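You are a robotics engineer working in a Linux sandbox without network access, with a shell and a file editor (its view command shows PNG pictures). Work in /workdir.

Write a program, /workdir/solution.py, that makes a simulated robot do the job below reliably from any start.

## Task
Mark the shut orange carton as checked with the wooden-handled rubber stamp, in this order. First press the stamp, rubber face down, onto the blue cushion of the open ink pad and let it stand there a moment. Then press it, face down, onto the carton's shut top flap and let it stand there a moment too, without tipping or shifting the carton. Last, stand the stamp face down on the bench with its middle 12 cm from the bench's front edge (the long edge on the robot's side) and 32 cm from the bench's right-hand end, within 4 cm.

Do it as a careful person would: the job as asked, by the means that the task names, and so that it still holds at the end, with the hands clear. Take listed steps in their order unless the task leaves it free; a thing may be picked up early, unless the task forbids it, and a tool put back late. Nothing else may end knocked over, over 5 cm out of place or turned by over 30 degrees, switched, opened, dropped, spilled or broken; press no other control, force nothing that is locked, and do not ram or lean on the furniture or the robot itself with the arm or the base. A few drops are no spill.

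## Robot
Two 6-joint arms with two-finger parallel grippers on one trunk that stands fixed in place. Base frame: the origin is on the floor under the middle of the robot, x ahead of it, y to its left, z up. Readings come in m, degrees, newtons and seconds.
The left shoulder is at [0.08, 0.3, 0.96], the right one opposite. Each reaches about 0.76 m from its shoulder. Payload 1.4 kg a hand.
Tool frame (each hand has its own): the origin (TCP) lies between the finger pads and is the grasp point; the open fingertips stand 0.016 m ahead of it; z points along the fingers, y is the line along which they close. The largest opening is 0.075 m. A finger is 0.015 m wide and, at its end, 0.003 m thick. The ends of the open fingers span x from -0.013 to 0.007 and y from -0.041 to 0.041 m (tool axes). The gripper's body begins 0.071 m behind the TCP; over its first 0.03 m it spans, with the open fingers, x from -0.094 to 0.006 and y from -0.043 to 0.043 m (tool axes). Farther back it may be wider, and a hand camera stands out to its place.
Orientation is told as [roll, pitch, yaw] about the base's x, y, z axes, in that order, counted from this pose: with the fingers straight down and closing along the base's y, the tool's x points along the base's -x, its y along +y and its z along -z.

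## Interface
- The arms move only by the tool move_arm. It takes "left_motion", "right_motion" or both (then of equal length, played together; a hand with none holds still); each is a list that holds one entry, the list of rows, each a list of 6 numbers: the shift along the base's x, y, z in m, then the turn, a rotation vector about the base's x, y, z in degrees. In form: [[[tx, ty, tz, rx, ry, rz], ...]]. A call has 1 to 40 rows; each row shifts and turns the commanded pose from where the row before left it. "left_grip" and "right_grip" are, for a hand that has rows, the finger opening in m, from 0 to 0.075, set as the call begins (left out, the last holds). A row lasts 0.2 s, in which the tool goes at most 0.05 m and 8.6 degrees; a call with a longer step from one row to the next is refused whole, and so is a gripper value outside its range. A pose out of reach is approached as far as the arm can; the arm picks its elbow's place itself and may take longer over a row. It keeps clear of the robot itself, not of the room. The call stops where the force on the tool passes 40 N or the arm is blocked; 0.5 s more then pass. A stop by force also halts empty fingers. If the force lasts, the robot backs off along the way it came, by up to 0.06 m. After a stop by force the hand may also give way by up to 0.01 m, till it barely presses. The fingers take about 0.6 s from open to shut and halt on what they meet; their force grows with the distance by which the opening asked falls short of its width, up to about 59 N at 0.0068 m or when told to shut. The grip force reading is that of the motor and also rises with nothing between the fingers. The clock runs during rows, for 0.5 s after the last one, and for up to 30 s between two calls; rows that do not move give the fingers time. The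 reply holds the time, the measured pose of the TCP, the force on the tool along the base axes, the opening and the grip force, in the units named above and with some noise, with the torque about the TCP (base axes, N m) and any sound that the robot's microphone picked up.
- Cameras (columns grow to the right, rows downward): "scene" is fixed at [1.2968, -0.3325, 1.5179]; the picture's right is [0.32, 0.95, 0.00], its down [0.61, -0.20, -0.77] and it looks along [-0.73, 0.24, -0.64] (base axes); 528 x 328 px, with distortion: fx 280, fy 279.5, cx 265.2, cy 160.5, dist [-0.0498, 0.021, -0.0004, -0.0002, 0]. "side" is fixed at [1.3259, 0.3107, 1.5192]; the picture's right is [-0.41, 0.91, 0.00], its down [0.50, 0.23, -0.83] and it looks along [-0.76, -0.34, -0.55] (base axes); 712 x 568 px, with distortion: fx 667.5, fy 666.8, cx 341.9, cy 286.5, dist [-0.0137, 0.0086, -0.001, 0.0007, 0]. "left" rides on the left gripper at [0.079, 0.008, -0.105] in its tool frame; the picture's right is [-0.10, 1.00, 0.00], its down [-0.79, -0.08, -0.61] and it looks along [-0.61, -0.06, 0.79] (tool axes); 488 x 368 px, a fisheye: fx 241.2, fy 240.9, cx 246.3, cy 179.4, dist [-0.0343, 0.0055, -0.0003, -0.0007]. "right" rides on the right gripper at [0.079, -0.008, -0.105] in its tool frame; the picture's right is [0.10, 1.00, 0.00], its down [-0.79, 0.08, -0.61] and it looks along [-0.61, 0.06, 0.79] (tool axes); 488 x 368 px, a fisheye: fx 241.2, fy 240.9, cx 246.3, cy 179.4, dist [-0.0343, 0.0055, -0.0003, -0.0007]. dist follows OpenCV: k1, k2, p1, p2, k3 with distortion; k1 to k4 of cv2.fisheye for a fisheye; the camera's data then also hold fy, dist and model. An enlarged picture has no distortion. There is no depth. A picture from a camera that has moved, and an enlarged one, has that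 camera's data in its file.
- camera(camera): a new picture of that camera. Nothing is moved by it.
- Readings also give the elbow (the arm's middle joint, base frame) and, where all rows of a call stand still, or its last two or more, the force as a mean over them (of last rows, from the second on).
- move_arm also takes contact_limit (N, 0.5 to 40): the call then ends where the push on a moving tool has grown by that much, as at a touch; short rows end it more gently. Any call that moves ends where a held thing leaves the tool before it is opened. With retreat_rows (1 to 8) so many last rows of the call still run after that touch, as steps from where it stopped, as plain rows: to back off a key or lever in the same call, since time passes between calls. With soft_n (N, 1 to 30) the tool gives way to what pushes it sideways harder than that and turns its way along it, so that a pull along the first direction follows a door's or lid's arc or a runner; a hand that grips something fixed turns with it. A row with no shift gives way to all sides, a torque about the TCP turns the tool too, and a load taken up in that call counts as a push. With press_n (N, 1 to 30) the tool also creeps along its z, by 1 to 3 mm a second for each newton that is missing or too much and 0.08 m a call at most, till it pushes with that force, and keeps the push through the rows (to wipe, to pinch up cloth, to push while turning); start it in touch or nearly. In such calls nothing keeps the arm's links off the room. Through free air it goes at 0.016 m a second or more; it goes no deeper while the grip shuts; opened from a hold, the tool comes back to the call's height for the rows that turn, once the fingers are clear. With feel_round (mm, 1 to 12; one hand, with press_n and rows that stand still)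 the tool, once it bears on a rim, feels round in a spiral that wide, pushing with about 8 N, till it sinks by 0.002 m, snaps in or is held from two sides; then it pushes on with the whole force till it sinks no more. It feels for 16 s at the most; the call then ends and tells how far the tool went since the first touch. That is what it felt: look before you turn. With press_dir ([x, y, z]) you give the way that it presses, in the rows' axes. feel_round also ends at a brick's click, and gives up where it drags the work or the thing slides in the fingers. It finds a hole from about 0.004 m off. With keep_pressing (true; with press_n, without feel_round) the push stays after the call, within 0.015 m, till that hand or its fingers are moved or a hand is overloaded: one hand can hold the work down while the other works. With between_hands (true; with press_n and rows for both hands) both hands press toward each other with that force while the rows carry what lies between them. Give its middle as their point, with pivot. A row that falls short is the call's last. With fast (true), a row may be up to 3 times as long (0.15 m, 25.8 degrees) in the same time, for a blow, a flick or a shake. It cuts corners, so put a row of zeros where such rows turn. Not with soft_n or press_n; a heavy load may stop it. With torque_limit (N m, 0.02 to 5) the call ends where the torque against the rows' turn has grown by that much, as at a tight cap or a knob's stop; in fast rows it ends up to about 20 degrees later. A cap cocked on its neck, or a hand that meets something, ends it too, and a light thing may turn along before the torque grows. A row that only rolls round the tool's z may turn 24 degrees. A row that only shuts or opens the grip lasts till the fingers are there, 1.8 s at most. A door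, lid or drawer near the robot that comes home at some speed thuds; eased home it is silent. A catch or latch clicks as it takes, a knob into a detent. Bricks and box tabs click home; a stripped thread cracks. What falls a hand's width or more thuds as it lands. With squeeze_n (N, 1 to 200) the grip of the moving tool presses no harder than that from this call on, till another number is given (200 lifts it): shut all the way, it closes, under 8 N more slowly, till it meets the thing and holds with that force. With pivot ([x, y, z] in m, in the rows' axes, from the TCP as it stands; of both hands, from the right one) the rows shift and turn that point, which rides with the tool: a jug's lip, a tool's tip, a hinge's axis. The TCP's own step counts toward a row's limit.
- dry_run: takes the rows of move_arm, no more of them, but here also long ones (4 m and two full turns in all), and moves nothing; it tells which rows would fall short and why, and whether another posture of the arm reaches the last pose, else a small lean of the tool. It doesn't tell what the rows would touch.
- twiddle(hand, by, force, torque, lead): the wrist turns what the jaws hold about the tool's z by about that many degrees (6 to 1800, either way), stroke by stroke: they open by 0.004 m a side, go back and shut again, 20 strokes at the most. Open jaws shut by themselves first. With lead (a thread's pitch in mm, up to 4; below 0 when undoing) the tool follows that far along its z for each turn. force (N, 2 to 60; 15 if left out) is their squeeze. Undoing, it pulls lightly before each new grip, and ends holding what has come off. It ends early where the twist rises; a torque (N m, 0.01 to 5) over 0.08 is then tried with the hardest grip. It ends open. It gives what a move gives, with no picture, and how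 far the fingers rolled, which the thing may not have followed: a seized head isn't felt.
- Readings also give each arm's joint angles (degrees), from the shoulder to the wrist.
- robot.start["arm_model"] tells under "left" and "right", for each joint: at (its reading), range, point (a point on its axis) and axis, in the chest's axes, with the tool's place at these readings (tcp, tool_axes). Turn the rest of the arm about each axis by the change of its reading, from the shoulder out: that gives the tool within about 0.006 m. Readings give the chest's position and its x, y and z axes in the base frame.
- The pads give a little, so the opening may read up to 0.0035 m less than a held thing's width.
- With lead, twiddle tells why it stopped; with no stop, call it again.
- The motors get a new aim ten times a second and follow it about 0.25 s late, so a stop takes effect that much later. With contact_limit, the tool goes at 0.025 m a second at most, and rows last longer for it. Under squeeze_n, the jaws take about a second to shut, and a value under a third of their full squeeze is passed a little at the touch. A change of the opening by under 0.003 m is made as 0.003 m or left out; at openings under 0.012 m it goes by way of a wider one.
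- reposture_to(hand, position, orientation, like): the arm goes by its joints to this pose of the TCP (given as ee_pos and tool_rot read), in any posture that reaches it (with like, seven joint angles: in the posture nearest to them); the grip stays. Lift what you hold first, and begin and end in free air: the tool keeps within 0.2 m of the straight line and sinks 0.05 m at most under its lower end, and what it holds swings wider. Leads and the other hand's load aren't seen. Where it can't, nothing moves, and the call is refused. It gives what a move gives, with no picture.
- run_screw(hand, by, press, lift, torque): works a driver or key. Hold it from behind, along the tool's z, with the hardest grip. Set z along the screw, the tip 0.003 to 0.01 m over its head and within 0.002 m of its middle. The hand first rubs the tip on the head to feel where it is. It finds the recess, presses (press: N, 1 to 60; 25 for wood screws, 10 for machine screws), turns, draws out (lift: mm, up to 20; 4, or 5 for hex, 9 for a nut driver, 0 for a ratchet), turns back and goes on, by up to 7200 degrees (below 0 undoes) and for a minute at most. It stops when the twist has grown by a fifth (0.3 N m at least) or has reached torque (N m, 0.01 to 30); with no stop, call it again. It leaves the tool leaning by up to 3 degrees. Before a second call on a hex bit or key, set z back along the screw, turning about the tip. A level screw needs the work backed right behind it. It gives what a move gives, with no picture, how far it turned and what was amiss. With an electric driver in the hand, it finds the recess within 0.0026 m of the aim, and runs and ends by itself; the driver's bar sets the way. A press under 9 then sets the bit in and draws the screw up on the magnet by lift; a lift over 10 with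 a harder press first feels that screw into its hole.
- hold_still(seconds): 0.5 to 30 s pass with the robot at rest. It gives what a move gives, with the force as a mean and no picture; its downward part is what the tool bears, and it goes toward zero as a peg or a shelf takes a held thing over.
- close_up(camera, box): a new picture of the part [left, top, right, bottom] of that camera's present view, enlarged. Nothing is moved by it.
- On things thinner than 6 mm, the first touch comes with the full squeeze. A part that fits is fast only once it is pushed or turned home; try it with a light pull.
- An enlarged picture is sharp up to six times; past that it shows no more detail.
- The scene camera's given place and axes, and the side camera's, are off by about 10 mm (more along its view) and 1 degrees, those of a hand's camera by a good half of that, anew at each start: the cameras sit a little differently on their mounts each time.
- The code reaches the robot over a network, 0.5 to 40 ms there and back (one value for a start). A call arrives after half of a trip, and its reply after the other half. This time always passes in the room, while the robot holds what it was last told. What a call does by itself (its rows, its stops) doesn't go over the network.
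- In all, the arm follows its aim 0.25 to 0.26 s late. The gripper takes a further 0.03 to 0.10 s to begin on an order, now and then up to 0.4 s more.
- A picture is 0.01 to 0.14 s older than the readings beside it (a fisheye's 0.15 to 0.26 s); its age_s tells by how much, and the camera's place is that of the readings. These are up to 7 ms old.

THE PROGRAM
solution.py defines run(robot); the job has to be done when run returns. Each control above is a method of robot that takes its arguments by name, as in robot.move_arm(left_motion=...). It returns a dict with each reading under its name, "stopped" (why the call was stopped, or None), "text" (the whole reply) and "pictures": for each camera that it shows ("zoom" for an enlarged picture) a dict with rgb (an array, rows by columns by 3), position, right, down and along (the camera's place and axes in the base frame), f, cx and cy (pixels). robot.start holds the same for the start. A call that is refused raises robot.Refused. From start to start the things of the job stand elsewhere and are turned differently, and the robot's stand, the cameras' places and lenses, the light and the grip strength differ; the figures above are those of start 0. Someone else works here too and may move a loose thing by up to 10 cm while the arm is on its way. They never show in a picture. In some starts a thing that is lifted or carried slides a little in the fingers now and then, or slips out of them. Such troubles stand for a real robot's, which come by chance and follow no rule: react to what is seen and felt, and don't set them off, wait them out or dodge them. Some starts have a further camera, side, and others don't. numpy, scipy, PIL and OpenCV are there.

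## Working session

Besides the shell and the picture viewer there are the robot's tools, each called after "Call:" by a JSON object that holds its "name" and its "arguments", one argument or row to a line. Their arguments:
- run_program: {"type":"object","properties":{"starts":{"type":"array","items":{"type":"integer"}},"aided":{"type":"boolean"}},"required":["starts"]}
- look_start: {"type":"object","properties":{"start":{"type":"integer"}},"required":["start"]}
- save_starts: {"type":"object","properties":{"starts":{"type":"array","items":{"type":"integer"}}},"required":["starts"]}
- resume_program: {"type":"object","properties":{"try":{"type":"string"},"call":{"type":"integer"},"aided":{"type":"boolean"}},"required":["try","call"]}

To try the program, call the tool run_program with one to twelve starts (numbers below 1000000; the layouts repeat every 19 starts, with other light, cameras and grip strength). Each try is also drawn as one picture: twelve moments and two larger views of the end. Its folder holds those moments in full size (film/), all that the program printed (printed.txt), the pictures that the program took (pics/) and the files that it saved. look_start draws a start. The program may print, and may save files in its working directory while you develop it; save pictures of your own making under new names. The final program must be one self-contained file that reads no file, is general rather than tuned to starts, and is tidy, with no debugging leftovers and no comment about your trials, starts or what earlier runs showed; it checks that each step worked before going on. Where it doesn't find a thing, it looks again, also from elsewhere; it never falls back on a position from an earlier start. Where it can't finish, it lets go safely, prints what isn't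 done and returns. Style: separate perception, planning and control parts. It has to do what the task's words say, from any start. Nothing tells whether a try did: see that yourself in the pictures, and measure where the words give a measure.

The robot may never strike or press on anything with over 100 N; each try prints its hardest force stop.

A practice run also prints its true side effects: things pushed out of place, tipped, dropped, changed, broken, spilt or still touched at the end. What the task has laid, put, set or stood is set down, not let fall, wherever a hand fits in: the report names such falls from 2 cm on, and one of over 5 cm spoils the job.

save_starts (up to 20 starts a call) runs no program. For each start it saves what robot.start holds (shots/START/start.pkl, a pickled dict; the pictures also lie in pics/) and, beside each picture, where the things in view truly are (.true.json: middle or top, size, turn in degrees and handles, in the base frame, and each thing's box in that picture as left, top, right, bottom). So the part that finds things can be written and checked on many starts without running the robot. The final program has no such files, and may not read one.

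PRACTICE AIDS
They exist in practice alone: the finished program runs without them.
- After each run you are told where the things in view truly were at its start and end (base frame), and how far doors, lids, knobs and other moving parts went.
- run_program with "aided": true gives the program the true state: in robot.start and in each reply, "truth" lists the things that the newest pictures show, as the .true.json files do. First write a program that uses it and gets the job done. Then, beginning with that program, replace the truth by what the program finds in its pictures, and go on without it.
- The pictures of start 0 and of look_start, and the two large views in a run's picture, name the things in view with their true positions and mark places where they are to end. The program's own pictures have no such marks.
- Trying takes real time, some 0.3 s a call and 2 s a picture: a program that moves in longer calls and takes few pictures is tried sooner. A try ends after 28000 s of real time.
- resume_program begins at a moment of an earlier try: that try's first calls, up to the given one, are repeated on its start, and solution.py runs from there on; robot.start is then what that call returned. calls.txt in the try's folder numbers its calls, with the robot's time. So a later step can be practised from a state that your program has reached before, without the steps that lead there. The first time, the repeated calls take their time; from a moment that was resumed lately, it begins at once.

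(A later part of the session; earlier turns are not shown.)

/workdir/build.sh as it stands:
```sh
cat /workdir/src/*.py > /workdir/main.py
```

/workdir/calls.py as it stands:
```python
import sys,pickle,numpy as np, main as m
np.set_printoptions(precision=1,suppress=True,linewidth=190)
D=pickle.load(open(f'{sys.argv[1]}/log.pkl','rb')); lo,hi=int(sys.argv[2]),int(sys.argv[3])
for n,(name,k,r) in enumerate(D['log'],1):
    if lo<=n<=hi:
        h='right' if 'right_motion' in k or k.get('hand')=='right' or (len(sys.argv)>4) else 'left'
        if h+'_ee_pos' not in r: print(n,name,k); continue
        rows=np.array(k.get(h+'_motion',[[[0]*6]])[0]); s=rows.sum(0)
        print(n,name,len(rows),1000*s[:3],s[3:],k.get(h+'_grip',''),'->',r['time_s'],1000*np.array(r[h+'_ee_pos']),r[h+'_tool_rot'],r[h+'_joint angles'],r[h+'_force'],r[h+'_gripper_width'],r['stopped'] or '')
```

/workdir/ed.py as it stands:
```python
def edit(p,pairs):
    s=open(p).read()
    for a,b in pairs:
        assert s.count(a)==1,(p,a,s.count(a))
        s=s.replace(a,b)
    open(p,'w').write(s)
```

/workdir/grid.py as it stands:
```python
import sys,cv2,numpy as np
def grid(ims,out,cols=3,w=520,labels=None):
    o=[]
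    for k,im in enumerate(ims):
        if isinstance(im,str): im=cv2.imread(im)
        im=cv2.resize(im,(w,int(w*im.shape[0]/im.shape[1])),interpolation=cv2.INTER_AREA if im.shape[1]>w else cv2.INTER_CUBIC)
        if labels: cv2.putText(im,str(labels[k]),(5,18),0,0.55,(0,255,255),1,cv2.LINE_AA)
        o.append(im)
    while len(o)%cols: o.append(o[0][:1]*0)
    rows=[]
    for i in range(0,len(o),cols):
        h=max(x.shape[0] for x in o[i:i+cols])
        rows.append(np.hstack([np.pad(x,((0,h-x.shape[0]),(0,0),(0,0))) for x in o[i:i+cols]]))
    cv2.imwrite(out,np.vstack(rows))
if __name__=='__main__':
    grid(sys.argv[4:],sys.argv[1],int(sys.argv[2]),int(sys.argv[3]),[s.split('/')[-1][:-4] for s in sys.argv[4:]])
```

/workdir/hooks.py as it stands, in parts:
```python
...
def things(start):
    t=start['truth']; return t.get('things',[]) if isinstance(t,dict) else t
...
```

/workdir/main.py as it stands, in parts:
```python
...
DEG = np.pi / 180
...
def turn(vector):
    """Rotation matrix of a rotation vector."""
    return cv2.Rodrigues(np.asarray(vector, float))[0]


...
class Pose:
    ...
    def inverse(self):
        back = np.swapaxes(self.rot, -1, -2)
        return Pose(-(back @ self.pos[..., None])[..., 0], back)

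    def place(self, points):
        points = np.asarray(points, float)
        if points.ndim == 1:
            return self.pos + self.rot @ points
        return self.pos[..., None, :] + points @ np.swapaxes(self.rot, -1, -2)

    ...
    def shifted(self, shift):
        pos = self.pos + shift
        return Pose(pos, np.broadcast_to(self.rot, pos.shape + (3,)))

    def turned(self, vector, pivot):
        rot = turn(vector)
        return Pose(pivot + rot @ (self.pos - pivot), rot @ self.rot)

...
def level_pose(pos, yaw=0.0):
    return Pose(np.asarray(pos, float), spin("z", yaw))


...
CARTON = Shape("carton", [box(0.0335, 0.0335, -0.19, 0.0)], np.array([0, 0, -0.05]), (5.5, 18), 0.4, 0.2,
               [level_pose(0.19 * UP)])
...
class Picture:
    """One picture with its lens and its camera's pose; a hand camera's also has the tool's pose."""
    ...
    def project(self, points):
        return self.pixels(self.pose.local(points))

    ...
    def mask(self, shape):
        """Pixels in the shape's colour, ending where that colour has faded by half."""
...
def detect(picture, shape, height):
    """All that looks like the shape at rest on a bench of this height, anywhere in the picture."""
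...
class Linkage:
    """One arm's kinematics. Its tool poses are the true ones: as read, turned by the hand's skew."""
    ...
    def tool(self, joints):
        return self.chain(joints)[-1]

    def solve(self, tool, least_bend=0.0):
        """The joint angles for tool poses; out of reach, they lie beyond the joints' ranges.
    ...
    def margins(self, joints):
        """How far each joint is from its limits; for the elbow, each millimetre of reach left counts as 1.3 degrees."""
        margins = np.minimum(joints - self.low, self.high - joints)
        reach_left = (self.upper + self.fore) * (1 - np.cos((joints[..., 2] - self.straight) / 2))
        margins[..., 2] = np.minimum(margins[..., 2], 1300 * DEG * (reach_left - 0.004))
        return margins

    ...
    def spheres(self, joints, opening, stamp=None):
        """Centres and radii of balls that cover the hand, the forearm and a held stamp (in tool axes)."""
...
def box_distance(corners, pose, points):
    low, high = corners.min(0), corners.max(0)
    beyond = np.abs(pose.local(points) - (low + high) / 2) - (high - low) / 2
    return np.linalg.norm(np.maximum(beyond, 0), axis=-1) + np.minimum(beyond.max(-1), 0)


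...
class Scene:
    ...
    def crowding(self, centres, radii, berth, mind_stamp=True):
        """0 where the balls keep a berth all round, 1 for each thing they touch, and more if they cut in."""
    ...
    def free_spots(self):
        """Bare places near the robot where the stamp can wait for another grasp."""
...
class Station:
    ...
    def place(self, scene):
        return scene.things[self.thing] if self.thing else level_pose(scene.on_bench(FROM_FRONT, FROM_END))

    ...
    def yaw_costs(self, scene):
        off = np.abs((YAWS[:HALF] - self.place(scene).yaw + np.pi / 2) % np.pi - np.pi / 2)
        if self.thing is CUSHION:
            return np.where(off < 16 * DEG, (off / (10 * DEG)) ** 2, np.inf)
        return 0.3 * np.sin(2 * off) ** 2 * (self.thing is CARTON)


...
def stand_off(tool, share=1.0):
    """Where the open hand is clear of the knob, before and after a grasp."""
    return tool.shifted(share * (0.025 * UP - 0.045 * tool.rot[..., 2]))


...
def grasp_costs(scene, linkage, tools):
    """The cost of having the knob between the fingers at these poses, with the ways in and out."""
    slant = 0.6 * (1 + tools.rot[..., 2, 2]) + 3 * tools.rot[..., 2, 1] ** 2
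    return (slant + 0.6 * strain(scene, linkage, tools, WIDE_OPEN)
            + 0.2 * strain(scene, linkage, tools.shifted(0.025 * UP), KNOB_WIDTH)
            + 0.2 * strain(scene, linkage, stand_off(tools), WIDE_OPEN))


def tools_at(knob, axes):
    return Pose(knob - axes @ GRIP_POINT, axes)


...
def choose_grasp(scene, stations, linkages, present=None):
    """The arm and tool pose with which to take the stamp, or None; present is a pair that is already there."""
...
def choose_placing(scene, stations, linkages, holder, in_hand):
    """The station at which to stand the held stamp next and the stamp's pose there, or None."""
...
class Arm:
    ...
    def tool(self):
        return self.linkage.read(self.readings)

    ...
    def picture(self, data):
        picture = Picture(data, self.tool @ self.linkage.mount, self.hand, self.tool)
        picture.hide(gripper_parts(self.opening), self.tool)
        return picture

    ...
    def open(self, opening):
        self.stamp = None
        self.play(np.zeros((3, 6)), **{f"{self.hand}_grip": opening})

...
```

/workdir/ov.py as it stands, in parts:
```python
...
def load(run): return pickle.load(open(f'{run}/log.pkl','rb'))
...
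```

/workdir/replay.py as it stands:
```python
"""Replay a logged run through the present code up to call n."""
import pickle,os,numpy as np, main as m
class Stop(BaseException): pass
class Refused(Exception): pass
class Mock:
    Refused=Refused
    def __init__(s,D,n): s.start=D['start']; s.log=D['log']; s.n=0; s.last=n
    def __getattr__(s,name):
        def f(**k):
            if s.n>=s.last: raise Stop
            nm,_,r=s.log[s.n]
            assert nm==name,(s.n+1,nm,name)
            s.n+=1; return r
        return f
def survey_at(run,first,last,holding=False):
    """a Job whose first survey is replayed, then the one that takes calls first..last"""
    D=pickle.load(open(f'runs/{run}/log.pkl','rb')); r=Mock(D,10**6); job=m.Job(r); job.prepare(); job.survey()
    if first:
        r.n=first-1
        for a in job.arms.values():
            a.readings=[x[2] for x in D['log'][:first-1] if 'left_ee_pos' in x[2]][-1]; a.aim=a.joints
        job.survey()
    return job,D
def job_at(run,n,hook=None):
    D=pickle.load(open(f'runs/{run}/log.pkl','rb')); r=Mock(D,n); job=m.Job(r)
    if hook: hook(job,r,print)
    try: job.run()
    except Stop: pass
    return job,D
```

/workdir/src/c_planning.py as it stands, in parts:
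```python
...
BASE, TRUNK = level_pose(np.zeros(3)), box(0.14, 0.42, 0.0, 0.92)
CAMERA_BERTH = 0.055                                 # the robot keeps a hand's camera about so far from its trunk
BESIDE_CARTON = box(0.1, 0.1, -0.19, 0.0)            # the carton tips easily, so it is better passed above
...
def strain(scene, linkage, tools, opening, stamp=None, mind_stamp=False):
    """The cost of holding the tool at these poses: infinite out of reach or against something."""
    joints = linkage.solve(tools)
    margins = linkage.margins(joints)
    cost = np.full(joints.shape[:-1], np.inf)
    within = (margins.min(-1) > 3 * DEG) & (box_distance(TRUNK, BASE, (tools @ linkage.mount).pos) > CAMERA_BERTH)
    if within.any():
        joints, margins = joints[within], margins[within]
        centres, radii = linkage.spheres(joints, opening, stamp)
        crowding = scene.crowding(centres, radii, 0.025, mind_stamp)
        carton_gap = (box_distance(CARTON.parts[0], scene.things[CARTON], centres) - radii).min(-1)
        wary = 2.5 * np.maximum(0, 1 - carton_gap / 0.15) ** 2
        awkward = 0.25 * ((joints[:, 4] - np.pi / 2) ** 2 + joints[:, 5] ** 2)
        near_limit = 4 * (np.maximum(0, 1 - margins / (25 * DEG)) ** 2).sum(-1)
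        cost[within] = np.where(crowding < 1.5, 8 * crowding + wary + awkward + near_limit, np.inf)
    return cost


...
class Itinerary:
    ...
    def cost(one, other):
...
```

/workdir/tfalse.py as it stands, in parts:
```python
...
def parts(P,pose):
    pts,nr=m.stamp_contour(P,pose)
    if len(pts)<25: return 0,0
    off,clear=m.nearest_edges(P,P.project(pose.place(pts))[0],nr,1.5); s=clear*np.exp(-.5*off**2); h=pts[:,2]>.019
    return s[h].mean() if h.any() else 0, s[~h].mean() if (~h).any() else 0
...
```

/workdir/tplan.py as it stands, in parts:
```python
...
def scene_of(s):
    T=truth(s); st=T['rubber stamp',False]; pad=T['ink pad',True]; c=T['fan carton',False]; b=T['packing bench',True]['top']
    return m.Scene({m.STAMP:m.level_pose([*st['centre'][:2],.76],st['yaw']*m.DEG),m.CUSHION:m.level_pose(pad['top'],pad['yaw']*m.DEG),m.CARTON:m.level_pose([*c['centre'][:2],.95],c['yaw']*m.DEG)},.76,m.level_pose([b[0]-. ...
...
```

```bash
cd /workdir && grep -v "glance\|few" runs/021_start100/trace.txt | cut -c1-200 | head -60
```

```text
[  3   5.5] mount [-1.7  1.1  6. ]
[  8  15.7] mount [ 12.2  -4.6 -11. ]
[ 22  36.5] survey h 0.7564 corner [ 316.3 -319.4] 0.0 {'stamp': (array([539.6,  63.3]), 110, 0), 'ink pad': (array([723.6, -36.6]), 73, 0), 'carton': (array([ 505.3, -160.4]), 90, 0)} [array([ 0.1, -
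[ 22  36.5] grasp ('left tilt 70 q [ 37.  45. 114. -44. 124.  -7.]', 12.8)
[ 25  49.4]   track stamp d [-1.3 -5.6  3. ] rot [-1.1 -1.6  0.7] lean 1.9 sc 0.74 | vs truth [ 2.3 -2.5 -0.6] yaw 1 truetilt 0 knob [ 42.2 -65.1  32.6]
[ 27  51.9]   track stamp d [ 1.2 -3.3  0.2] rot [-0.8 -0.7 -1.6] lean 1.0 sc 0.74 | vs truth [ 2.4 -4.8 -0.4] yaw -0 truetilt 0 knob [  9.1 -10.9  53.1]
[ 29  54.4]   track stamp d [-0.3  2.1  1. ] rot [-0.5  0.   0.3] lean 0.5 sc 0.77 | vs truth [ 1.8 -2.   0.6] yaw -0 truetilt 0 knob [-6.7  2.3  0.8]
[ 33  61.0]   shut 0.0304 35.9 knob in tool [-7.5  0.5  0.8]
[ 35  62.7]   track stamp d [ 0.4 -0.6  1. ] rot [-0.2 -0.6  0.8] lean 1.1 sc 0.68 | vs truth [ 1.  -3.2  1.6] yaw 0 truetilt 2 knob [-8.1 -0.   0. ]
[ 35  62.7] placing ('set the s', array([52.6, 16.1, 75.6]), 'left tilt 69 q [ 19.  38. 134. -61.  93. -20.]', 23.7)
[ 38  67.6]   track stamp d [-0.   0.6  0.3] rot [ 0.7  0.4 -0.3] lean 1.1 sc 0.68 | vs truth [ 0.9 -2.1 -0.6] yaw -0 truetilt 1 knob [-8.4  0.1  0.3]
[ 40  70.5]   bears False from [525.8 160.5 766.3] lean 0.2 moved [-4.3  1.9 -6.3] [-0.3, 0.0, 2.3]
[ 46  78.1]   bears True from [525.3 160.1 760.9] lean 0.2 moved [ 0.1 -0.4 -2. ] [-2.5, 0.7, 4.0]
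[ 49  83.4]   wait F [0.2, 0.33, 0.68] tcp [524.6 164.  815.2] w 0.0521
[ 50  83.4]   track stamp d [ 0.4  0.8 -0.3] rot [-0.1  0.1 -0.5] lean 0.2 sc 0.77 | vs truth [-0.2 -4.3 -0.4] yaw -0 truetilt 0 knob [-7.9  0.8  0.5]
[ 50  83.4] grasp ('left tilt 70 q [ 20.  37. 135. -61.  94. -20.]', 14.8)
[ 55  90.5]   track stamp d [ 1.4  1.5 -2. ] rot [-1.1 -1.3  1.2] lean 1.7 sc 0.8 | vs truth [ 0.4 -2.1 -2.5] yaw 1 truetilt 0 knob [ 50.5 -58.4  34.8]
[ 57  93.0]   track stamp d [ 2.8 -4.3  0.4] rot [-1.  -0.  -2.1] lean 1.0 sc 0.68 | vs truth [ 2.6 -5.3 -2.1] yaw -1 truetilt 0 knob [ 10.  -10.2  57.7]
[ 59  95.5]   track stamp d [-2.1  2.5  2. ] rot [0.  0.3 1.6] lean 0.3 sc 0.76 | vs truth [ 0.7 -2.4 -0.1] yaw 0 truetilt 0 knob [-4.8  0.8 -1.5]
[ 62 101.7]   shut 0.0297 35.7 knob in tool [-4.9  0.5  1.3]
[ 64 103.6]   track stamp d [0.3 3.  0.6] rot [ 3.  -0.9 -2.4] lean 3.3 sc 0.73 | vs truth [ 1.2 -2.4 -0.4] yaw -2 truetilt 3 knob [-6.1 -0.3  0.4]
[ 64 103.6] placing ('set the s', array([52.6, 16.1, 75.6]), 'left tilt 70 q [ 19.  38. 135. -62.  95. -16.]', 24.4)
[ 67 107.0]   track stamp d [0.9 0.  0.2] rot [ 0.1 -0.7  0.3] lean 0.4 sc 0.7 | vs truth [ 1.2 -3.6 -0.7] yaw -1 truetilt 0 knob [-6.4 -0.3  0.5]
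[ 70 111.1]   bears False from [527.7 160.4 767.8] lean 0.3 moved [-2.8  1.6 -6. ] [-1.6, -0.2, 2.0]
[ 75 117.1]   bears True from [524.9 162.  761.8] lean 0.9 moved [-1.1 -1.  -2.4] [-0.9, 1.2, 3.4]
[ 78 122.5]   wait F [0.52, -0.57, 0.44] tcp [524.2 165.4 817.5] w 0.0525
[ 79 122.5]   track stamp d [-0.5  0.9 -0.5] rot [0.  0.1 0.9] lean 0.1 sc 0.75 | vs truth [ 1.5 -2.7 -0.1] yaw -1 truetilt 0 knob [-5.7 -1.  -0.8]
[ 79 122.5] grasp ('left tilt 70 q [ 19.  37. 135. -62.  94. -20.]', 14.7)
[ 84 129.0]   track stamp d [ 0.8 -0.7 -2.4] rot [-1.2 -1.3  0.9] lean 1.8 sc 0.8 | vs truth [ 1.3 -2.6 -2.5] yaw 0 truetilt 0 knob [ 50.5 -60.3  34.9]
[ 86 131.3]   track stamp d [ 0.2 -2.7  0.9] rot [-0.4 -0.1  1. ] lean 0.4 sc 0.68 | vs truth [ 0.9 -4.5 -1.6] yaw 1 truetilt 0 knob [  9.5 -12.4  55.9]
[ 88 133.6]   track stamp d [-0.5 -0.5  1.3] rot [-0.   0.6 -0.9] lean 0.6 sc 0.76 | vs truth [ 0.8 -4.9 -0.3] yaw 0 truetilt 0 knob [-6.9  1.6  2.4]
[ 91 139.4]   shut 0.0297 36.2 knob in tool [-7.4 -1.6  1.1]
[ 93 141.3]   track stamp d [1.7 1.6 1.5] rot [ 2.1 -1.7 -1.8] lean 2.5 sc 0.69 | vs truth [ 0.9 -2.3 -0.5] yaw -1 truetilt 3 knob [-8.1 -0.1  0.4]
[ 93 141.3] placing ('set the s', array([52.6, 16.1, 75.6]), 'left tilt 69 q [ 21.  37. 134. -59.  98. -15.]', 23.8)
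[ 96 145.1]   track stamp d [0.8 0.3 0.2] rot [ 0.4 -0.5 -0.8] lean 0.5 sc 0.69 | vs truth [ 1.3 -4.  -0.1] yaw -2 truetilt 1 knob [-8.3 -0.1  0.5]
[ 98 147.9]   bears False from [527.4 160.1 770.2] lean 0.5 moved [-4.6  1.1 -6.7] [-0.1, 1.3, 1.1]
[105 156.2]   bears True from [525.2 161.3 764.1] lean 0.1 moved [-2.3  0.6 -4.8] [-1.2, 0.0, 4.5]
[108 161.5]   wait F [0.41, -0.27, 0.47] tcp [521.3 165.  816. ] w 0.0525
[109 161.5]   track stamp d [-0.3 -0.  -0.6] rot [-0.1  0.1  0.4] lean 0.1 sc 0.74 | vs truth [ 1.4 -3.2 -0.1] yaw -1 truetilt 0 knob [-7.4  0.1  0.1]
[109 161.5] grasp ('left tilt 70 q [ 22.  37. 135. -61. 101. -17.]', 14.7)
[114 167.8]   track stamp d [ 1.1 -0.3 -2.2] rot [-1.1 -1.3  1.5] lean 1.7 sc 0.76 | vs truth [ 1.6 -2.8 -2.3] yaw 1 truetilt 0 knob [ 48.6 -57.6  36.9]
[116 170.3]   track stamp d [ 1.2 -3.1  0.2] rot [-0.6 -0.4 -1.4] lean 0.7 sc 0.75 | vs truth [ 2.  -5.  -2.2] yaw -1 truetilt 0 knob [  8.  -11.1  57. ]
[118 172.8]   track stamp d [-0.8  2.2  2.1] rot [-0.   0.7  1. ] lean 0.7 sc 0.77 | vs truth [ 1.4 -2.6 -0.1] yaw 0 truetilt 0 knob [-8.5  3.5 -0.2]
[121 178.5]   shut 0.03 35.6 knob in tool [-7.4  0.7  2.1]
[123 180.2]   track stamp d [0.5 0.5 1.5] rot [ 1.  -0.5 -1.1] lean 1.6 sc 0.69 | vs truth [ 1.6 -2.  -0. ] yaw -1 truetilt 2 knob [-8.3  0.1  1.4]
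[123 180.2] placing ('ink the s', array([72.4, -3.7, 77. ]), 'left tilt 70 q [ 26.  82.  32.  -4.  81. -23.]', 9.9)
[126 185.0]   track stamp d [ 0.4  0.1 -0.3] rot [-0.3 -0.6 -0.1] lean 0.6 sc 0.7 | vs truth [ 0.8 -5.9  1.7] yaw -1 truetilt 0 knob [-7.9  0.   1.1]
[126 185.0]   track ink pad d [-4.6 -8.8  5.3] rot [-0.7  0.2  0.2] lean 0.7 sc 1.0 | vs truth [ 0.  -7.4  1.7] yaw 1 truetilt None
[128 187.3]   track stamp d [ 0.   0.4 -0. ] rot [ 0.5  0.1 -0.3] lean 1.1 sc 0.65 | vs truth [-0.4 -8.   2.7] yaw -1 truetilt 1 knob [-8.  -0.1  1.3]
[128 187.3]   track ink pad d [-1.2 -1.1  0.7] rot [-1.   0.3 -0.5] lean 1.1 sc 1.0 | vs truth [-1.1 -8.5  2.5] yaw 0 truetilt None
[137 200.6]   bears True from [716.7 -46.7 778.5] lean 0.3 moved [-2.  -0.1 -3.5] [5.6, -2.0, 2.6]
[139 204.4]   wait F [1.62, -0.3, 4.8] tcp [713.2 -42.7 830.5] w 0.0297
[142 210.8]   wait F [0.08, 0.03, -0.22] tcp [712.8 -41.3 829.4] w 0.0518
[143 210.8]   track stamp d [ 0.5 -0.9  0.6] rot [-0.1 -0.2  0.6] lean 0.2 sc 0.74 | vs truth [-0.4 -8.3  3.4] yaw 0 truetilt 0 knob [-12.2   2.3   2.2]
[143 210.8] grasp ('left tilt 68 q [ 27.  82.  29.   1.  81. -22.]', 4.8)
[148 218.8]   shut 0.029 35.0 knob in tool [-13.7   2.6  -0.4]
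[150 220.5]   track stamp d [2.3 0.3 6.4] rot [ 2.2 -2.7 -2. ] lean 3.1 sc 0.69 | vs truth [ 0.  -5.3  4.9] yaw 7 truetilt 4 knob [-17.7   0.5  -1.8]
[150 220.5] placing ('stamp the', array([ 50.5, -16. ,  94.6]), 'left tilt 67 q [ 52.  42.  69.   5. 114.  -5.]', 8.4)
[153 225.8]   track stamp d [ 0.8 -0.4 -0.2] rot [ 0.1 -0.7 -2.2] lean 1.5 sc 0.65 | vs truth [ 0.7 -3.3  4.2] yaw 4 truetilt 2 knob [-17.8  -0.1  -1.5]
[153 225.8]   track carton d [-4.9 -6.   9.8] rot [-1.4 -0.   2.2] lean 1.4 sc 0.97 | vs truth [ 0.5 -8.7  6.2] yaw 3 truetilt 0
```

```bash
cd /workdir && cat > t5.py <<'E'
import numpy as np, main as m
from replay import job_at
np.set_printoptions(precision=1,suppress=True,linewidth=190)
job,D=job_at('021_start100',35)
sc=job.scene; pad=sc.things[m.CUSHION]
def info(L,tool,stamp=None):
    out=[]
    for t,o in ((tool,m.WIDE_OPEN),(tool.shifted(.025*m.UP),m.KNOB_WIDTH),(m.stand_off(tool),m.WIDE_OPEN)):
        q=L.solve(t); c,r=L.spheres(q,o); g=m.box_distance(m.CARTON.parts[0],sc.things[m.CARTON],c)-r
        out.append(f"marg {L.margins(q).min()/m.DEG:.0f}/{L.margins(q).argmin()} crowd {float(sc.crowding(c,r,.025,False)):.2f} carton {1000*g.min():.0f}/{g.argmin()} bench {1000*(c[:,2]-r-sc.height).min():.0f}")
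    return ' | '.join(out)
for L in job.linkages:
    tools=m.level_pose(pad.pos,m.YAWS)@m.GRASPS[:,None]
    c=m.grasp_costs(sc,L,tools)
    for k in np.argsort(c.ravel())[:6]:
        i,j=np.unravel_index(k,c.shape); t=tools[i,j]
        print(L.hand,i,j,round(c[i,j],1),'tilt',round(np.degrees(np.arccos(-t.rot[2,2]))),L.solve(t)/m.DEG,info(L,t))
arm=job.busy; print(arm.stamp.place(m.KNOB)*1000)
tools=m.level_pose(pad.pos,m.YAWS)@arm.stamp.inverse()
c=m.grasp_costs(sc,arm.linkage,tools); print(c[np.isfinite(c)],np.nonzero(np.isfinite(c)), m.INK.yaw_costs(sc))
mg=arm.linkage.margins(arm.linkage.solve(tools)).min(-1)
for j in np.argsort(-mg)[:6]: print(j,c[j],arm.linkage.solve(tools[j])/m.DEG,info(arm.linkage,tools[j]))
E
python t5.py
```

```text
left 28 64 3.7 tilt 75 [ 24.8  80.7  39.7 -14.9  75.5 -25.1] marg 12/2 crowd 0.34 carton 105/6 bench 10 | marg 13/2 crowd 0.00 carton 105/6 bench 35 | marg 49/2 crowd 0.00 carton 104/5 bench 47
left 25 65 3.7 tilt 70 [ 26.2  82.4  31.9  -4.   81.9 -24.1] marg 3/2 crowd 0.02 carton 99/6 bench 22 | marg 3/2 crowd 0.00 carton 99/6 bench 47 | marg 45/2 crowd 0.00 carton 96/5 bench 62
left 25 66 4.2 tilt 70 [ 27.4  82.3  32.2  -4.4  87.7 -22. ] marg 3/2 crowd 0.11 carton 94/6 bench 22 | marg 3/2 crowd 0.00 carton 94/6 bench 47 | marg 45/2 crowd 0.00 carton 87/6 bench 62
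left 24 67 4.3 tilt 70 [25.6 82.1 33.  -5.  90.6 29.1] marg 4/2 crowd 0.20 carton 109/0 bench 15 | marg 4/2 crowd 0.00 carton 109/0 bench 40 | marg 45/2 crowd 0.00 carton 105/5 bench 56
left 28 63 4.3 tilt 75 [ 23.6  82.3  36.4 -12.5  69.5 -26.9] marg 8/2 crowd 0.34 carton 111/5 bench 10 | marg 9/2 crowd 0.00 carton 111/6 bench 35 | marg 46/2 crowd 0.00 carton 113/5 bench 47
left 28 65 4.3 tilt 75 [ 26.1  80.   41.4 -16.1  81.5 -23.4] marg 14/2 crowd 0.51 carton 98/6 bench 10 | marg 15/2 crowd 0.00 carton 98/6 bench 35 | marg 50/2 crowd 0.00 carton 96/5 bench 47
right 22 0 9.4 tilt 65 [-24.6  75.1  39.9   5.   69.9 -35.2] marg 12/2 crowd 1.04 carton -1/14 bench 27 | marg 10/2 crowd 0.25 carton 19/14 bench 52 | marg 44/2 crowd 0.00 carton 38/13 bench 71
right 20 2 9.7 tilt 65 [-24.3  75.7  38.2   5.3  77.5  -5.1] marg 10/2 crowd 1.15 carton -0/14 bench 23 | marg 8/2 crowd 0.24 carton 19/14 bench 48 | marg 44/2 crowd 0.02 carton 32/0 bench 67
right 22 1 10.0 tilt 65 [-23.5  73.7  43.    2.4  75.2 -32. ] marg 16/2 crowd 1.21 carton -4/13 bench 27 | marg 15/2 crowd 0.34 carton 16/13 bench 52 | marg 47/2 crowd 0.03 carton 31/11 bench 71
right 22 71 10.0 tilt 65 [-25.7  77.5  34.8   9.1  64.7 -38.5] marg 6/2 crowd 0.97 carton 1/14 bench 27 | marg 4/2 crowd 0.25 carton 19/14 bench 52 | marg 40/2 crowd 0.00 carton 47/13 bench 71
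right 20 3 10.1 tilt 65 [-23.2  74.4  40.9   3.4  82.8  -2.1] marg 13/2 crowd 1.19 carton -3/13 bench 23 | marg 11/2 crowd 0.29 carton 17/13 bench 48 | marg 46/2 crowd 0.30 carton 18/0 bench 67
right 24 1 10.6 tilt 70 [-27.5  76.9  40.6  -2.5  68.   17.5] marg 13/2 crowd 1.09 carton -1/14 bench 22 | marg 12/2 crowd 0.38 carton 14/14 bench 47 | marg 46/2 crowd 0.43 carton 14/0 bench 62
[-8.1 -0.   0. ]
[] (array([], dtype=int64),) [inf inf inf inf inf inf inf inf inf inf inf inf 1.8 0.7 0.1 0.  0.4 1.4 inf inf inf inf inf inf inf inf inf inf inf inf inf inf inf inf inf inf]
16 inf [ 27.2  83.4  29.6  -2.3  86.9 -22.6] marg 1/2 crowd 0.07 carton 95/6 bench 22 | marg 1/2 crowd 0.00 carton 95/6 bench 47 | marg 44/2 crowd 0.00 carton 89/6 bench 63
15 inf [ 26.   83.7  28.9  -1.7  81.1 -24.9] marg 1/2 crowd 0.02 carton 100/6 bench 22 | marg 1/2 crowd 0.00 carton 100/6 bench 47 | marg 43/2 crowd 0.00 carton 98/5 bench 63
17 inf [ 28.4  84.3  27.9  -1.4  92.7 -20.4] marg -0/2 crowd 0.19 carton 90/6 bench 22 | marg -0/2 crowd 0.00 carton 90/6 bench 47 | marg 43/2 crowd 0.00 carton 79/6 bench 63
14 inf [ 24.8  85.4  25.4   0.7  75.3 -27.2] marg -2/2 crowd 0.02 carton 106/6 bench 22 | marg -2/2 crowd 0.00 carton 106/6 bench 47 | marg 42/2 crowd 0.00 carton 106/5 bench 63
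18 inf [ 29.6  87.   22.3   1.7  98.4 -18.2] marg -3/2 crowd 0.14 carton 87/6 bench 22 | marg -3/2 crowd 0.00 carton 87/6 bench 47 | marg 42/2 crowd 0.00 carton 70/6 bench 63
11 inf [ 21.5  90.7  13.8  10.1  58.4 -34.9] marg -5/2 crowd 0.02 carton 116/5 bench 22 | marg -5/2 crowd 0.00 carton 122/6 bench 47 | marg 22/2 crowd 0.00 carton 132/5 bench 63
```

```bash
cd /workdir && cat tplan.py; ls *.pkl 2>/dev/null; cat troute.py | head -30
```

```text
import main as m, pickle, numpy as np, time, sys
from lib0 import truth, Arm, read_pose
np.set_printoptions(precision=0,suppress=True,linewidth=160)
class NoClutter:
    def distance(s,p): return np.ones(p.shape[:-1])
def scene_of(s):
    T=truth(s); st=T['rubber stamp',False]; pad=T['ink pad',True]; c=T['fan carton',False]; b=T['packing bench',True]['top']
    return m.Scene({m.STAMP:m.level_pose([*st['centre'][:2],.76],st['yaw']*m.DEG),m.CUSHION:m.level_pose(pad['top'],pad['yaw']*m.DEG),m.CARTON:m.level_pose([*c['centre'][:2],.95],c['yaw']*m.DEG)},.76,m.level_pose([b[0]-.35,b[1]-.32,.76]),NoClutter())
def desc(L,t):
    z=t.rot[:,2]; return f"{L.hand} tilt {np.degrees(np.arccos(-z[2])):.0f} yroll {np.degrees(np.arcsin(t.rot[2,1])):.0f} q {L.solve(t)/m.DEG}"
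if __name__=='__main__':
  for s in range(19):
    start=pickle.load(open(f'shots/{s}/start.pkl','rb')); Ls=[m.Linkage(start,h) for h in m.HANDS]
    if s==0:
        A=Arm(start,'left'); q=np.radians([20,30,80,20,60,30]); p,R,_,_=A.fk(q); t=Ls[0].tool(q); print(1000*(p-t.pos),np.abs(R-t.rot).max()*1000,Ls[0].solve(t)/m.DEG)
    try: sc=scene_of(s)
    except KeyError as e: print(s,'no truth',e); continue
    todo=[m.INK,m.MARK,m.PUT_AWAY]; present=None; t0=time.time(); print(s,100*sc.things[m.STAMP].pos[:2],100*sc.things[m.CUSHION].pos[:2])
    while todo:
        L,t,c=m.choose_grasp(sc,todo,Ls,present)
        if present is None or np.abs(t.rot-present[1].rot).max()>1e-6: print('   pick',desc(L,t),round(c,1))
        ih=t.inverse()@sc.things.pop(m.STAMP); stn,pose,c=m.choose_placing(sc,todo,Ls,L,ih); t=pose@ih.inverse()
        print('       ',stn.task[:9],100*pose.pos[:2],L.solve(t)/m.DEG,round(c,1)); sc.things[m.STAMP]=pose; present=(L,t)
        if stn is todo[0]: todo.pop(0)
    print('   time',round(time.time()-t0,1))
import sys,pickle,numpy as np, main as m
np.set_printoptions(precision=0,suppress=True,linewidth=190)
run,n=sys.argv[1],int(sys.argv[2])
D=pickle.load(open(f'runs/{run}/log.pkl','rb'))
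import calls
```

```bash
cd /workdir && cat > tplan2.py <<'E'
import main as m, pickle, numpy as np, time, sys
from tplan import scene_of
np.set_printoptions(precision=0,suppress=True,linewidth=160)
lay=[int(a) for a in sys.argv[2:]] or range(19)
for s in lay:
  out=[]
  for rep in range(int(sys.argv[1])):
    rng=np.random.default_rng(rep+100*s)
    start=pickle.load(open(f'shots/{s}/start.pkl','rb')); Ls=[m.Linkage(start,h) for h in m.HANDS]
    for L in Ls: L.skew=m.turn(rng.normal(0,2.3*m.DEG,3))
    try: sc=scene_of(s)
    except KeyError: sc=scene_of(s+19)
    off=rng.normal(0,.004,3)
    sc.things={k:p.shifted(off) for k,p in sc.things.items()}; sc.height+=off[2]
    todo=[m.INK,m.MARK,m.PUT_AWAY]; present=None; txt=''; n=0; gap=1; mg=99
    def note(L,t):
        global gap,mg
        q=L.solve(t); c,r=L.spheres(q,.075); g=(m.box_distance(m.CARTON.parts[0],sc.things[m.CARTON],c)-r); gap=min(gap,g[[0,1,2,-6,-5,-4,-3,-2,-1]].min()); mg=min(mg,L.margins(q).min()/m.DEG)
    while todo and n<8:
        n+=1; r=m.choose_grasp(sc,todo,Ls,present)
        if r is None: txt+='NOGRASP'; break
        L,t,c=r; note(L,t)
        if present is None or np.abs(t.rot-present[1].rot).max()>1e-6: txt+=f"{L.hand[0]}{np.degrees(np.arccos(-t.rot[2,2])):.0f}"
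        ih=t.inverse()@sc.things.pop(m.STAMP); ih=ih.turned(rng.normal(0,1.2*m.DEG,3),m.GRIP_POINT).shifted(rng.normal(0,.0015,3)*[1,0,1])
        r=m.choose_placing(sc,todo,Ls,L,ih)
        if r is None: txt+='NOPLACE'; break
        stn,pose,c=r; t=pose@ih.inverse(); note(L,t); txt+={m.INK:'I',m.MARK:'M',m.PUT_AWAY:'P',m.RELAY:'-'}[stn]
        sc.things[m.STAMP]=pose; present=(L,m.tools_at(pose.place(m.KNOB),t.rot))
        if stn is todo[0]: todo.pop(0)
    out.append(f'{txt}(g{1000*gap:.0f} m{mg:.0f})')
  print(s,' '.join(out),flush=True)
E
time (python tplan2.py 6 0 1 2 3 4 5 6 7 8 9 > v/p1.txt & python tplan2.py 6 10 11 12 13 14 15 16 17 18 > v/p2.txt; wait); cat v/p1.txt v/p2.txt
```

```text
0 l50IMP(g107 m21) l40IMP(g112 m26) l50IMP(g101 m23) l50IMP(g106 m37) l50IMP(g106 m29) l50IMP(g102 m39)
1 l55IMP(g86 m34) l60Il60MP(g83 m23) l50IMP(g94 m38) l60IMP(g85 m30) l55IMP(g86 m38) l55IMP(g89 m36)
2 r55IMP(g73 m34) r55IMP(g72 m29) r60IMP(g64 m12) r60IMP(g67 m21) r55IMP(g65 m13) l60IMP(g83 m24)
3 l50IMP(g106 m37) l50IMP(g102 m38) l50IMP(g100 m34) l50IMP(g106 m37) l50IMP(g99 m33) l50IMP(g107 m41)
4 r55IMP(g25 m9) r55IMP(g16 m21) r60IMP(g23 m18) r50IMP(g24 m21) r55IMP(g20 m20) r60IMP(g18 m36)
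5 r55IMP(g6 m14) r60IMP(g-1 m13) r60IMP(g10 m8) r60IMP(g1 m11) r60IMP(g4 m13) r60IMP(g1 m7)
6 l65IMP(g87 m13) l65IMP(g87 m15) l65IMP(g88 m13) l65IMP(g86 m20) l65IMP(g79 m12) l70IMP(g83 m18)
7 l55IMP(g91 m29) l60IMP(g83 m38) l60IMP(g86 m28) l60IMP(g83 m35) l55Il60MP(g84 m38) l60IMP(g87 m27)
8 l55IMP(g88 m38) l60IMP(g84 m28) l60IMP(g85 m22) l60IMP(g86 m24) l60IMP(g85 m35) l55IMP(g91 m25)
9 r50IMP(g39 m29) r50IMP(g48 m24) r50IMP(g58 m27) l60IMP(g83 m26) r55IMP(g42 m31) l60IMP(g81 m25)
10 l50IMP(g96 m33) l55IMP(g89 m37) l55IMP(g92 m26) l55IMP(g91 m38) l50IMP(g96 m24) l50IMP(g95 m40)
11 r60IMP(g35 m26) r55IMP(g40 m31) r60IMP(g31 m15) r55IMP(g35 m23) r55IMP(g40 m26) r55IMP(g37 m13)
12 r60IMP(g81 m21) r55IMP(g76 m24) r55IMP(g79 m25) r60IMP(g82 m21) l60IMP(g81 m30) r60IMP(g83 m23)
13 l60IMP(g85 m23) l60IMP(g82 m37) l55IMP(g92 m25) l55I-l55MP(g91 m27) l55IMP(g90 m34) l60IMP(g83 m36)
14 l50IMP(g98 m23) l55IMP(g88 m38) l60Il60MP(g85 m22) l55I-r30MP(g118 m28) l60IMP(g84 m37) l60IMP(g80 m37)
15 l55IMP(g92 m34) l55IMP(g93 m27) l55IMP(g92 m27) l55IMP(g91 m30) l55IMP(g91 m31) l55IMP(g92 m26)
16 l50IMP(g99 m30) l55IMP(g91 m37) l50IMP(g97 m34) l50IMP(g97 m31) l50IMP(g100 m37) l55IMP(g89 m37)
17 l55IMP(g87 m36) l55IMP(g92 m38) l50IMP(g100 m23) l50IMP(g97 m36) l50IMP(g95 m39) l50IMP(g92 m39)
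18 l55IMP(g91 m35) l55IMP(g88 m40) l55IMP(g90 m38) l50IMP(g98 m29) l55IMP(g88 m40) l50IMP(g92 m36)
real	4m11.019s
user	7m47.184s
sys	0m1.525s
```

```bash
cd /workdir && python - <<'E'
from ed import edit
edit('src/c_planning.py',[
('''    within = (margins.min(-1) > 3 * DEG) & (box''','''    within = (margins.min(-1) > 0) & (box'''),
('''        near_limit = 4 * (np.maximum(0, 1 - margins / (25 * DEG)) ** 2).sum(-1)
        cost[within] = np.where(crowding < 1.5, 8 * crowding + wary + awkward + near_limit, np.inf)
''','''        near_limit = sum(weight * (np.maximum(0, 1 - margins / (width * DEG)) ** 2).sum(-1)
                         for weight, width in ((4, 25), (10, 9)))
        clear = (crowding < 1.5) & (carton_gap > CARTON_BERTH)
        cost[within] = np.where(clear, 8 * crowding + wary + awkward + near_limit, np.inf)
'''),
('''CAMERA_BERTH = 0.055 ''','''CARTON_BERTH = 0.015                                 # no part of an arm comes closer: they sag and are read amiss
CAMERA_BERTH = 0.055 '''),
])
E
sh build.sh; (python tplan2.py 12 5 > v/p1.txt & python tplan2.py 6 4 6 > v/p2.txt; wait); cat v/p1.txt v/p2.txt
```

```text
5 l70IMP(g77 m11) l70IMl60P(g83 m8) l70IMP(g77 m5) l75Il75Mr40P(g68 m7) l70IMP(g76 m10) l75IMl60P(g71 m10) l70IMP(g75 m6) l65IMP(g85 m7) l70INOPLACE(g131 m9) l70IMP(g76 m15) l70IMP(g74 m4) l75Il75Ml60P(g73 m7)
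4 r55IMP(g25 m9) r55IMP(g16 m21) r60IMP(g23 m18) r50IMP(g24 m21) r55IMP(g20 m20) r60IMP(g18 m36)
6 l65IMP(g87 m13) l65IMP(g87 m15) l65IMP(g88 m13) l65IMP(g86 m20) l65IMP(g79 m12) l70IMP(g83 m18)
```

```bash
cd /workdir && sed -e "s/for rep in range(int(sys.argv\[1\]))/for rep in [8]/" -e "s/if r is None: txt+='NOPLACE'; break/if r is None: exec(open('dbg.py').read()); break/" tplan2.py > tplan3.py && cat > dbg.py <<'E'
print('knob',1000*ih.place(m.KNOB),'tool z in stamp',100*ih.inverse().rot[:,2],100*ih.inverse().rot[:,1])
def info(L,tool):
    o_=[]
    for t,o in ((tool,m.WIDE_OPEN),(tool.shifted(.025*m.UP),m.KNOB_WIDTH),(m.stand_off(tool),m.WIDE_OPEN)):
        q=L.solve(t); c,r=L.spheres(q,o); g=m.box_distance(m.CARTON.parts[0],sc.things[m.CARTON],c)-r
        o_.append(f"marg {L.margins(q).min()/m.DEG:.0f}/{L.margins(q).argmin()} crowd {float(sc.crowding(c,r,.025,False)):.2f} carton {1000*g.min():.0f}/{g.argmin()} bench {1000*(c[:,2]-r-sc.height).min():.0f}")
    return ' | '.join(o_)
for place in [m.MARK.place(sc),m.PUT_AWAY.place(sc)]+sc.free_spots()[::3]:
    tools=m.level_pose(place.pos,m.YAWS)@ih.inverse(); c=m.grasp_costs(sc,L,tools); mg_=L.margins(L.solve(tools)).min(-1); j=c.argmin() if np.isfinite(c.min()) else mg_.argmax()
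    print(1000*place.pos,c.min(),L.solve(tools[j])/m.DEG,info(L,tools[j]))
E
python tplan3.py 1 5
```

```text
knob [-7.  0.  1.] tool z in stamp [-44. -87. -23.] [ 79. -50.  37.]
[ 497. -163.  949.] 2.177659689606438 [ 49.  35.  84. -15.  96. -19.] marg 66/2 crowd 0.02 carton 33/3 bench 180 | marg 62/2 crowd 0.00 carton 66/3 bench 205 | marg 75/2 crowd 0.00 carton 71/3 bench 215
[430.   0. 759.] inf [ 55.  43. 123. -50. 145.   1.] marg 33/4 crowd 1.98 carton 85/5 bench -10 | marg 33/4 crowd 0.16 carton 98/5 bench 15 | marg 29/4 crowd 0.00 carton 113/3 bench 25
[ 380. -240.  759.] inf [ 68.  60.  87. -39. 124. -11.] marg 49/3 crowd 1.98 carton 47/7 bench -10 | marg 52/3 crowd 0.16 carton 65/7 bench 15 | marg 48/3 crowd 0.35 carton 78/7 bench 25
[380.  80. 759.] inf [ 56.  35. 143. -58. 149.   5.] marg 29/4 crowd 2.54 carton 171/5 bench -10 | marg 29/4 crowd 0.27 carton 187/5 bench 15 | marg 22/4 crowd 0.43 carton 200/5 bench 25
[450.  80. 759.] inf [ 47.  40. 129. -53. 146.   2.] marg 32/4 crowd 1.98 carton 130/5 bench -10 | marg 32/4 crowd 0.16 carton 138/6 bench 15 | marg 27/4 crowd 0.00 carton 144/5 bench 25
[520.   0. 759.] inf [ 46.  51. 107. -46. 136.  -5.] marg 42/3 crowd 1.98 carton 48/5 bench -10 | marg 42/4 crowd 0.16 carton 53/6 bench 15 | marg 38/4 crowd 0.00 carton 58/5 bench 25
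[520. 240. 759.] inf [ 24.  42. 127. -54. 143.  -0.] marg 34/3 crowd 1.98 carton 234/12 bench -10 | marg 35/4 crowd 0.16 carton 234/12 bench 15 | marg 30/4 crowd 0.00 carton 221/12 bench 25
5 l70I(g131 m9)
```

```bash
cd /workdir && cat > t16.py <<'E'
import pickle,sys,numpy as np,cv2, main as m
from grid import grid
from ov import outline
np.set_printoptions(precision=1,suppress=True,linewidth=190)
from replay import job_at
run,lo,hi=sys.argv[1],int(sys.argv[2]),int(sys.argv[3])
job,D=job_at(run,22)
L=[];lab=[]
for n in range(lo,hi+1):
    name,k,r=D['log'][n-1]
    if name not in('camera','close_up'): 
        if 'left_ee_pos' in r:
            for a in job.arms.values(): a.readings=r
        continue
    if name=='camera': P=job.arms[k['camera']].picture(r['pictures'][k['camera']])
    else: P=m.Picture(r['pictures']['zoom'])
    T=r['truth']; T=T.get('things',[]) if isinstance(T,dict) else T
    t=[t for t in T if t['name']=='rubber stamp']
    S=m.detect(P,m.STAMP,job.scene.height)
    print(n,k.get('camera'),t and (t[0]['centre'],t[0].get('tilt')),[(m.STAMP.rests.index(s.rest) if 0 else [s.rest is x for x in m.STAMP.rests].index(True),round(s.score,2),1000*s.middle) for s in S])
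    if t:
        uv=P.project(np.array(t[0]['centre']))[0]
        im=cv2.getRectSubPix(np.ascontiguousarray(P.rgb[:,:,::-1]),(70,70),tuple(map(float,uv))); mk=cv2.getRectSubPix(255*P.mask(m.STAMP),(70,70),tuple(map(float,uv)))
        L+=[cv2.resize(np.hstack([im,np.dstack([mk]*3)]),None,fx=3,fy=3,interpolation=0)]; lab.append(str(n))
grid(L,'v/a.png',4,400,lab)
E
python t16.py 019_start16 176 196
```

```text
176 scene ([0.349, 0.088, 0.782], 108) []
178 left ([0.349, 0.088, 0.782], 108) [(3, np.float64(0.57), array([368.7,  64.2, 731.9]))]
180 left ([0.349, 0.088, 0.782], 108) []
182 left ([0.349, 0.088, 0.782], 108) []
184 left ([0.349, 0.088, 0.782], 108) []
187 right ([0.349, 0.088, 0.782], 108) []
189 right ([0.349, 0.088, 0.782], 108) []
191 right ([0.349, 0.088, 0.782], 108) []
193 right ([0.349, 0.088, 0.782], 108) [(0, np.float64(0.63), array([359.4, 156.7, 740.1]))]
195 side ([0.349, 0.088, 0.782], 108) []
196 scene ([0.349, 0.088, 0.782], 108) []
```

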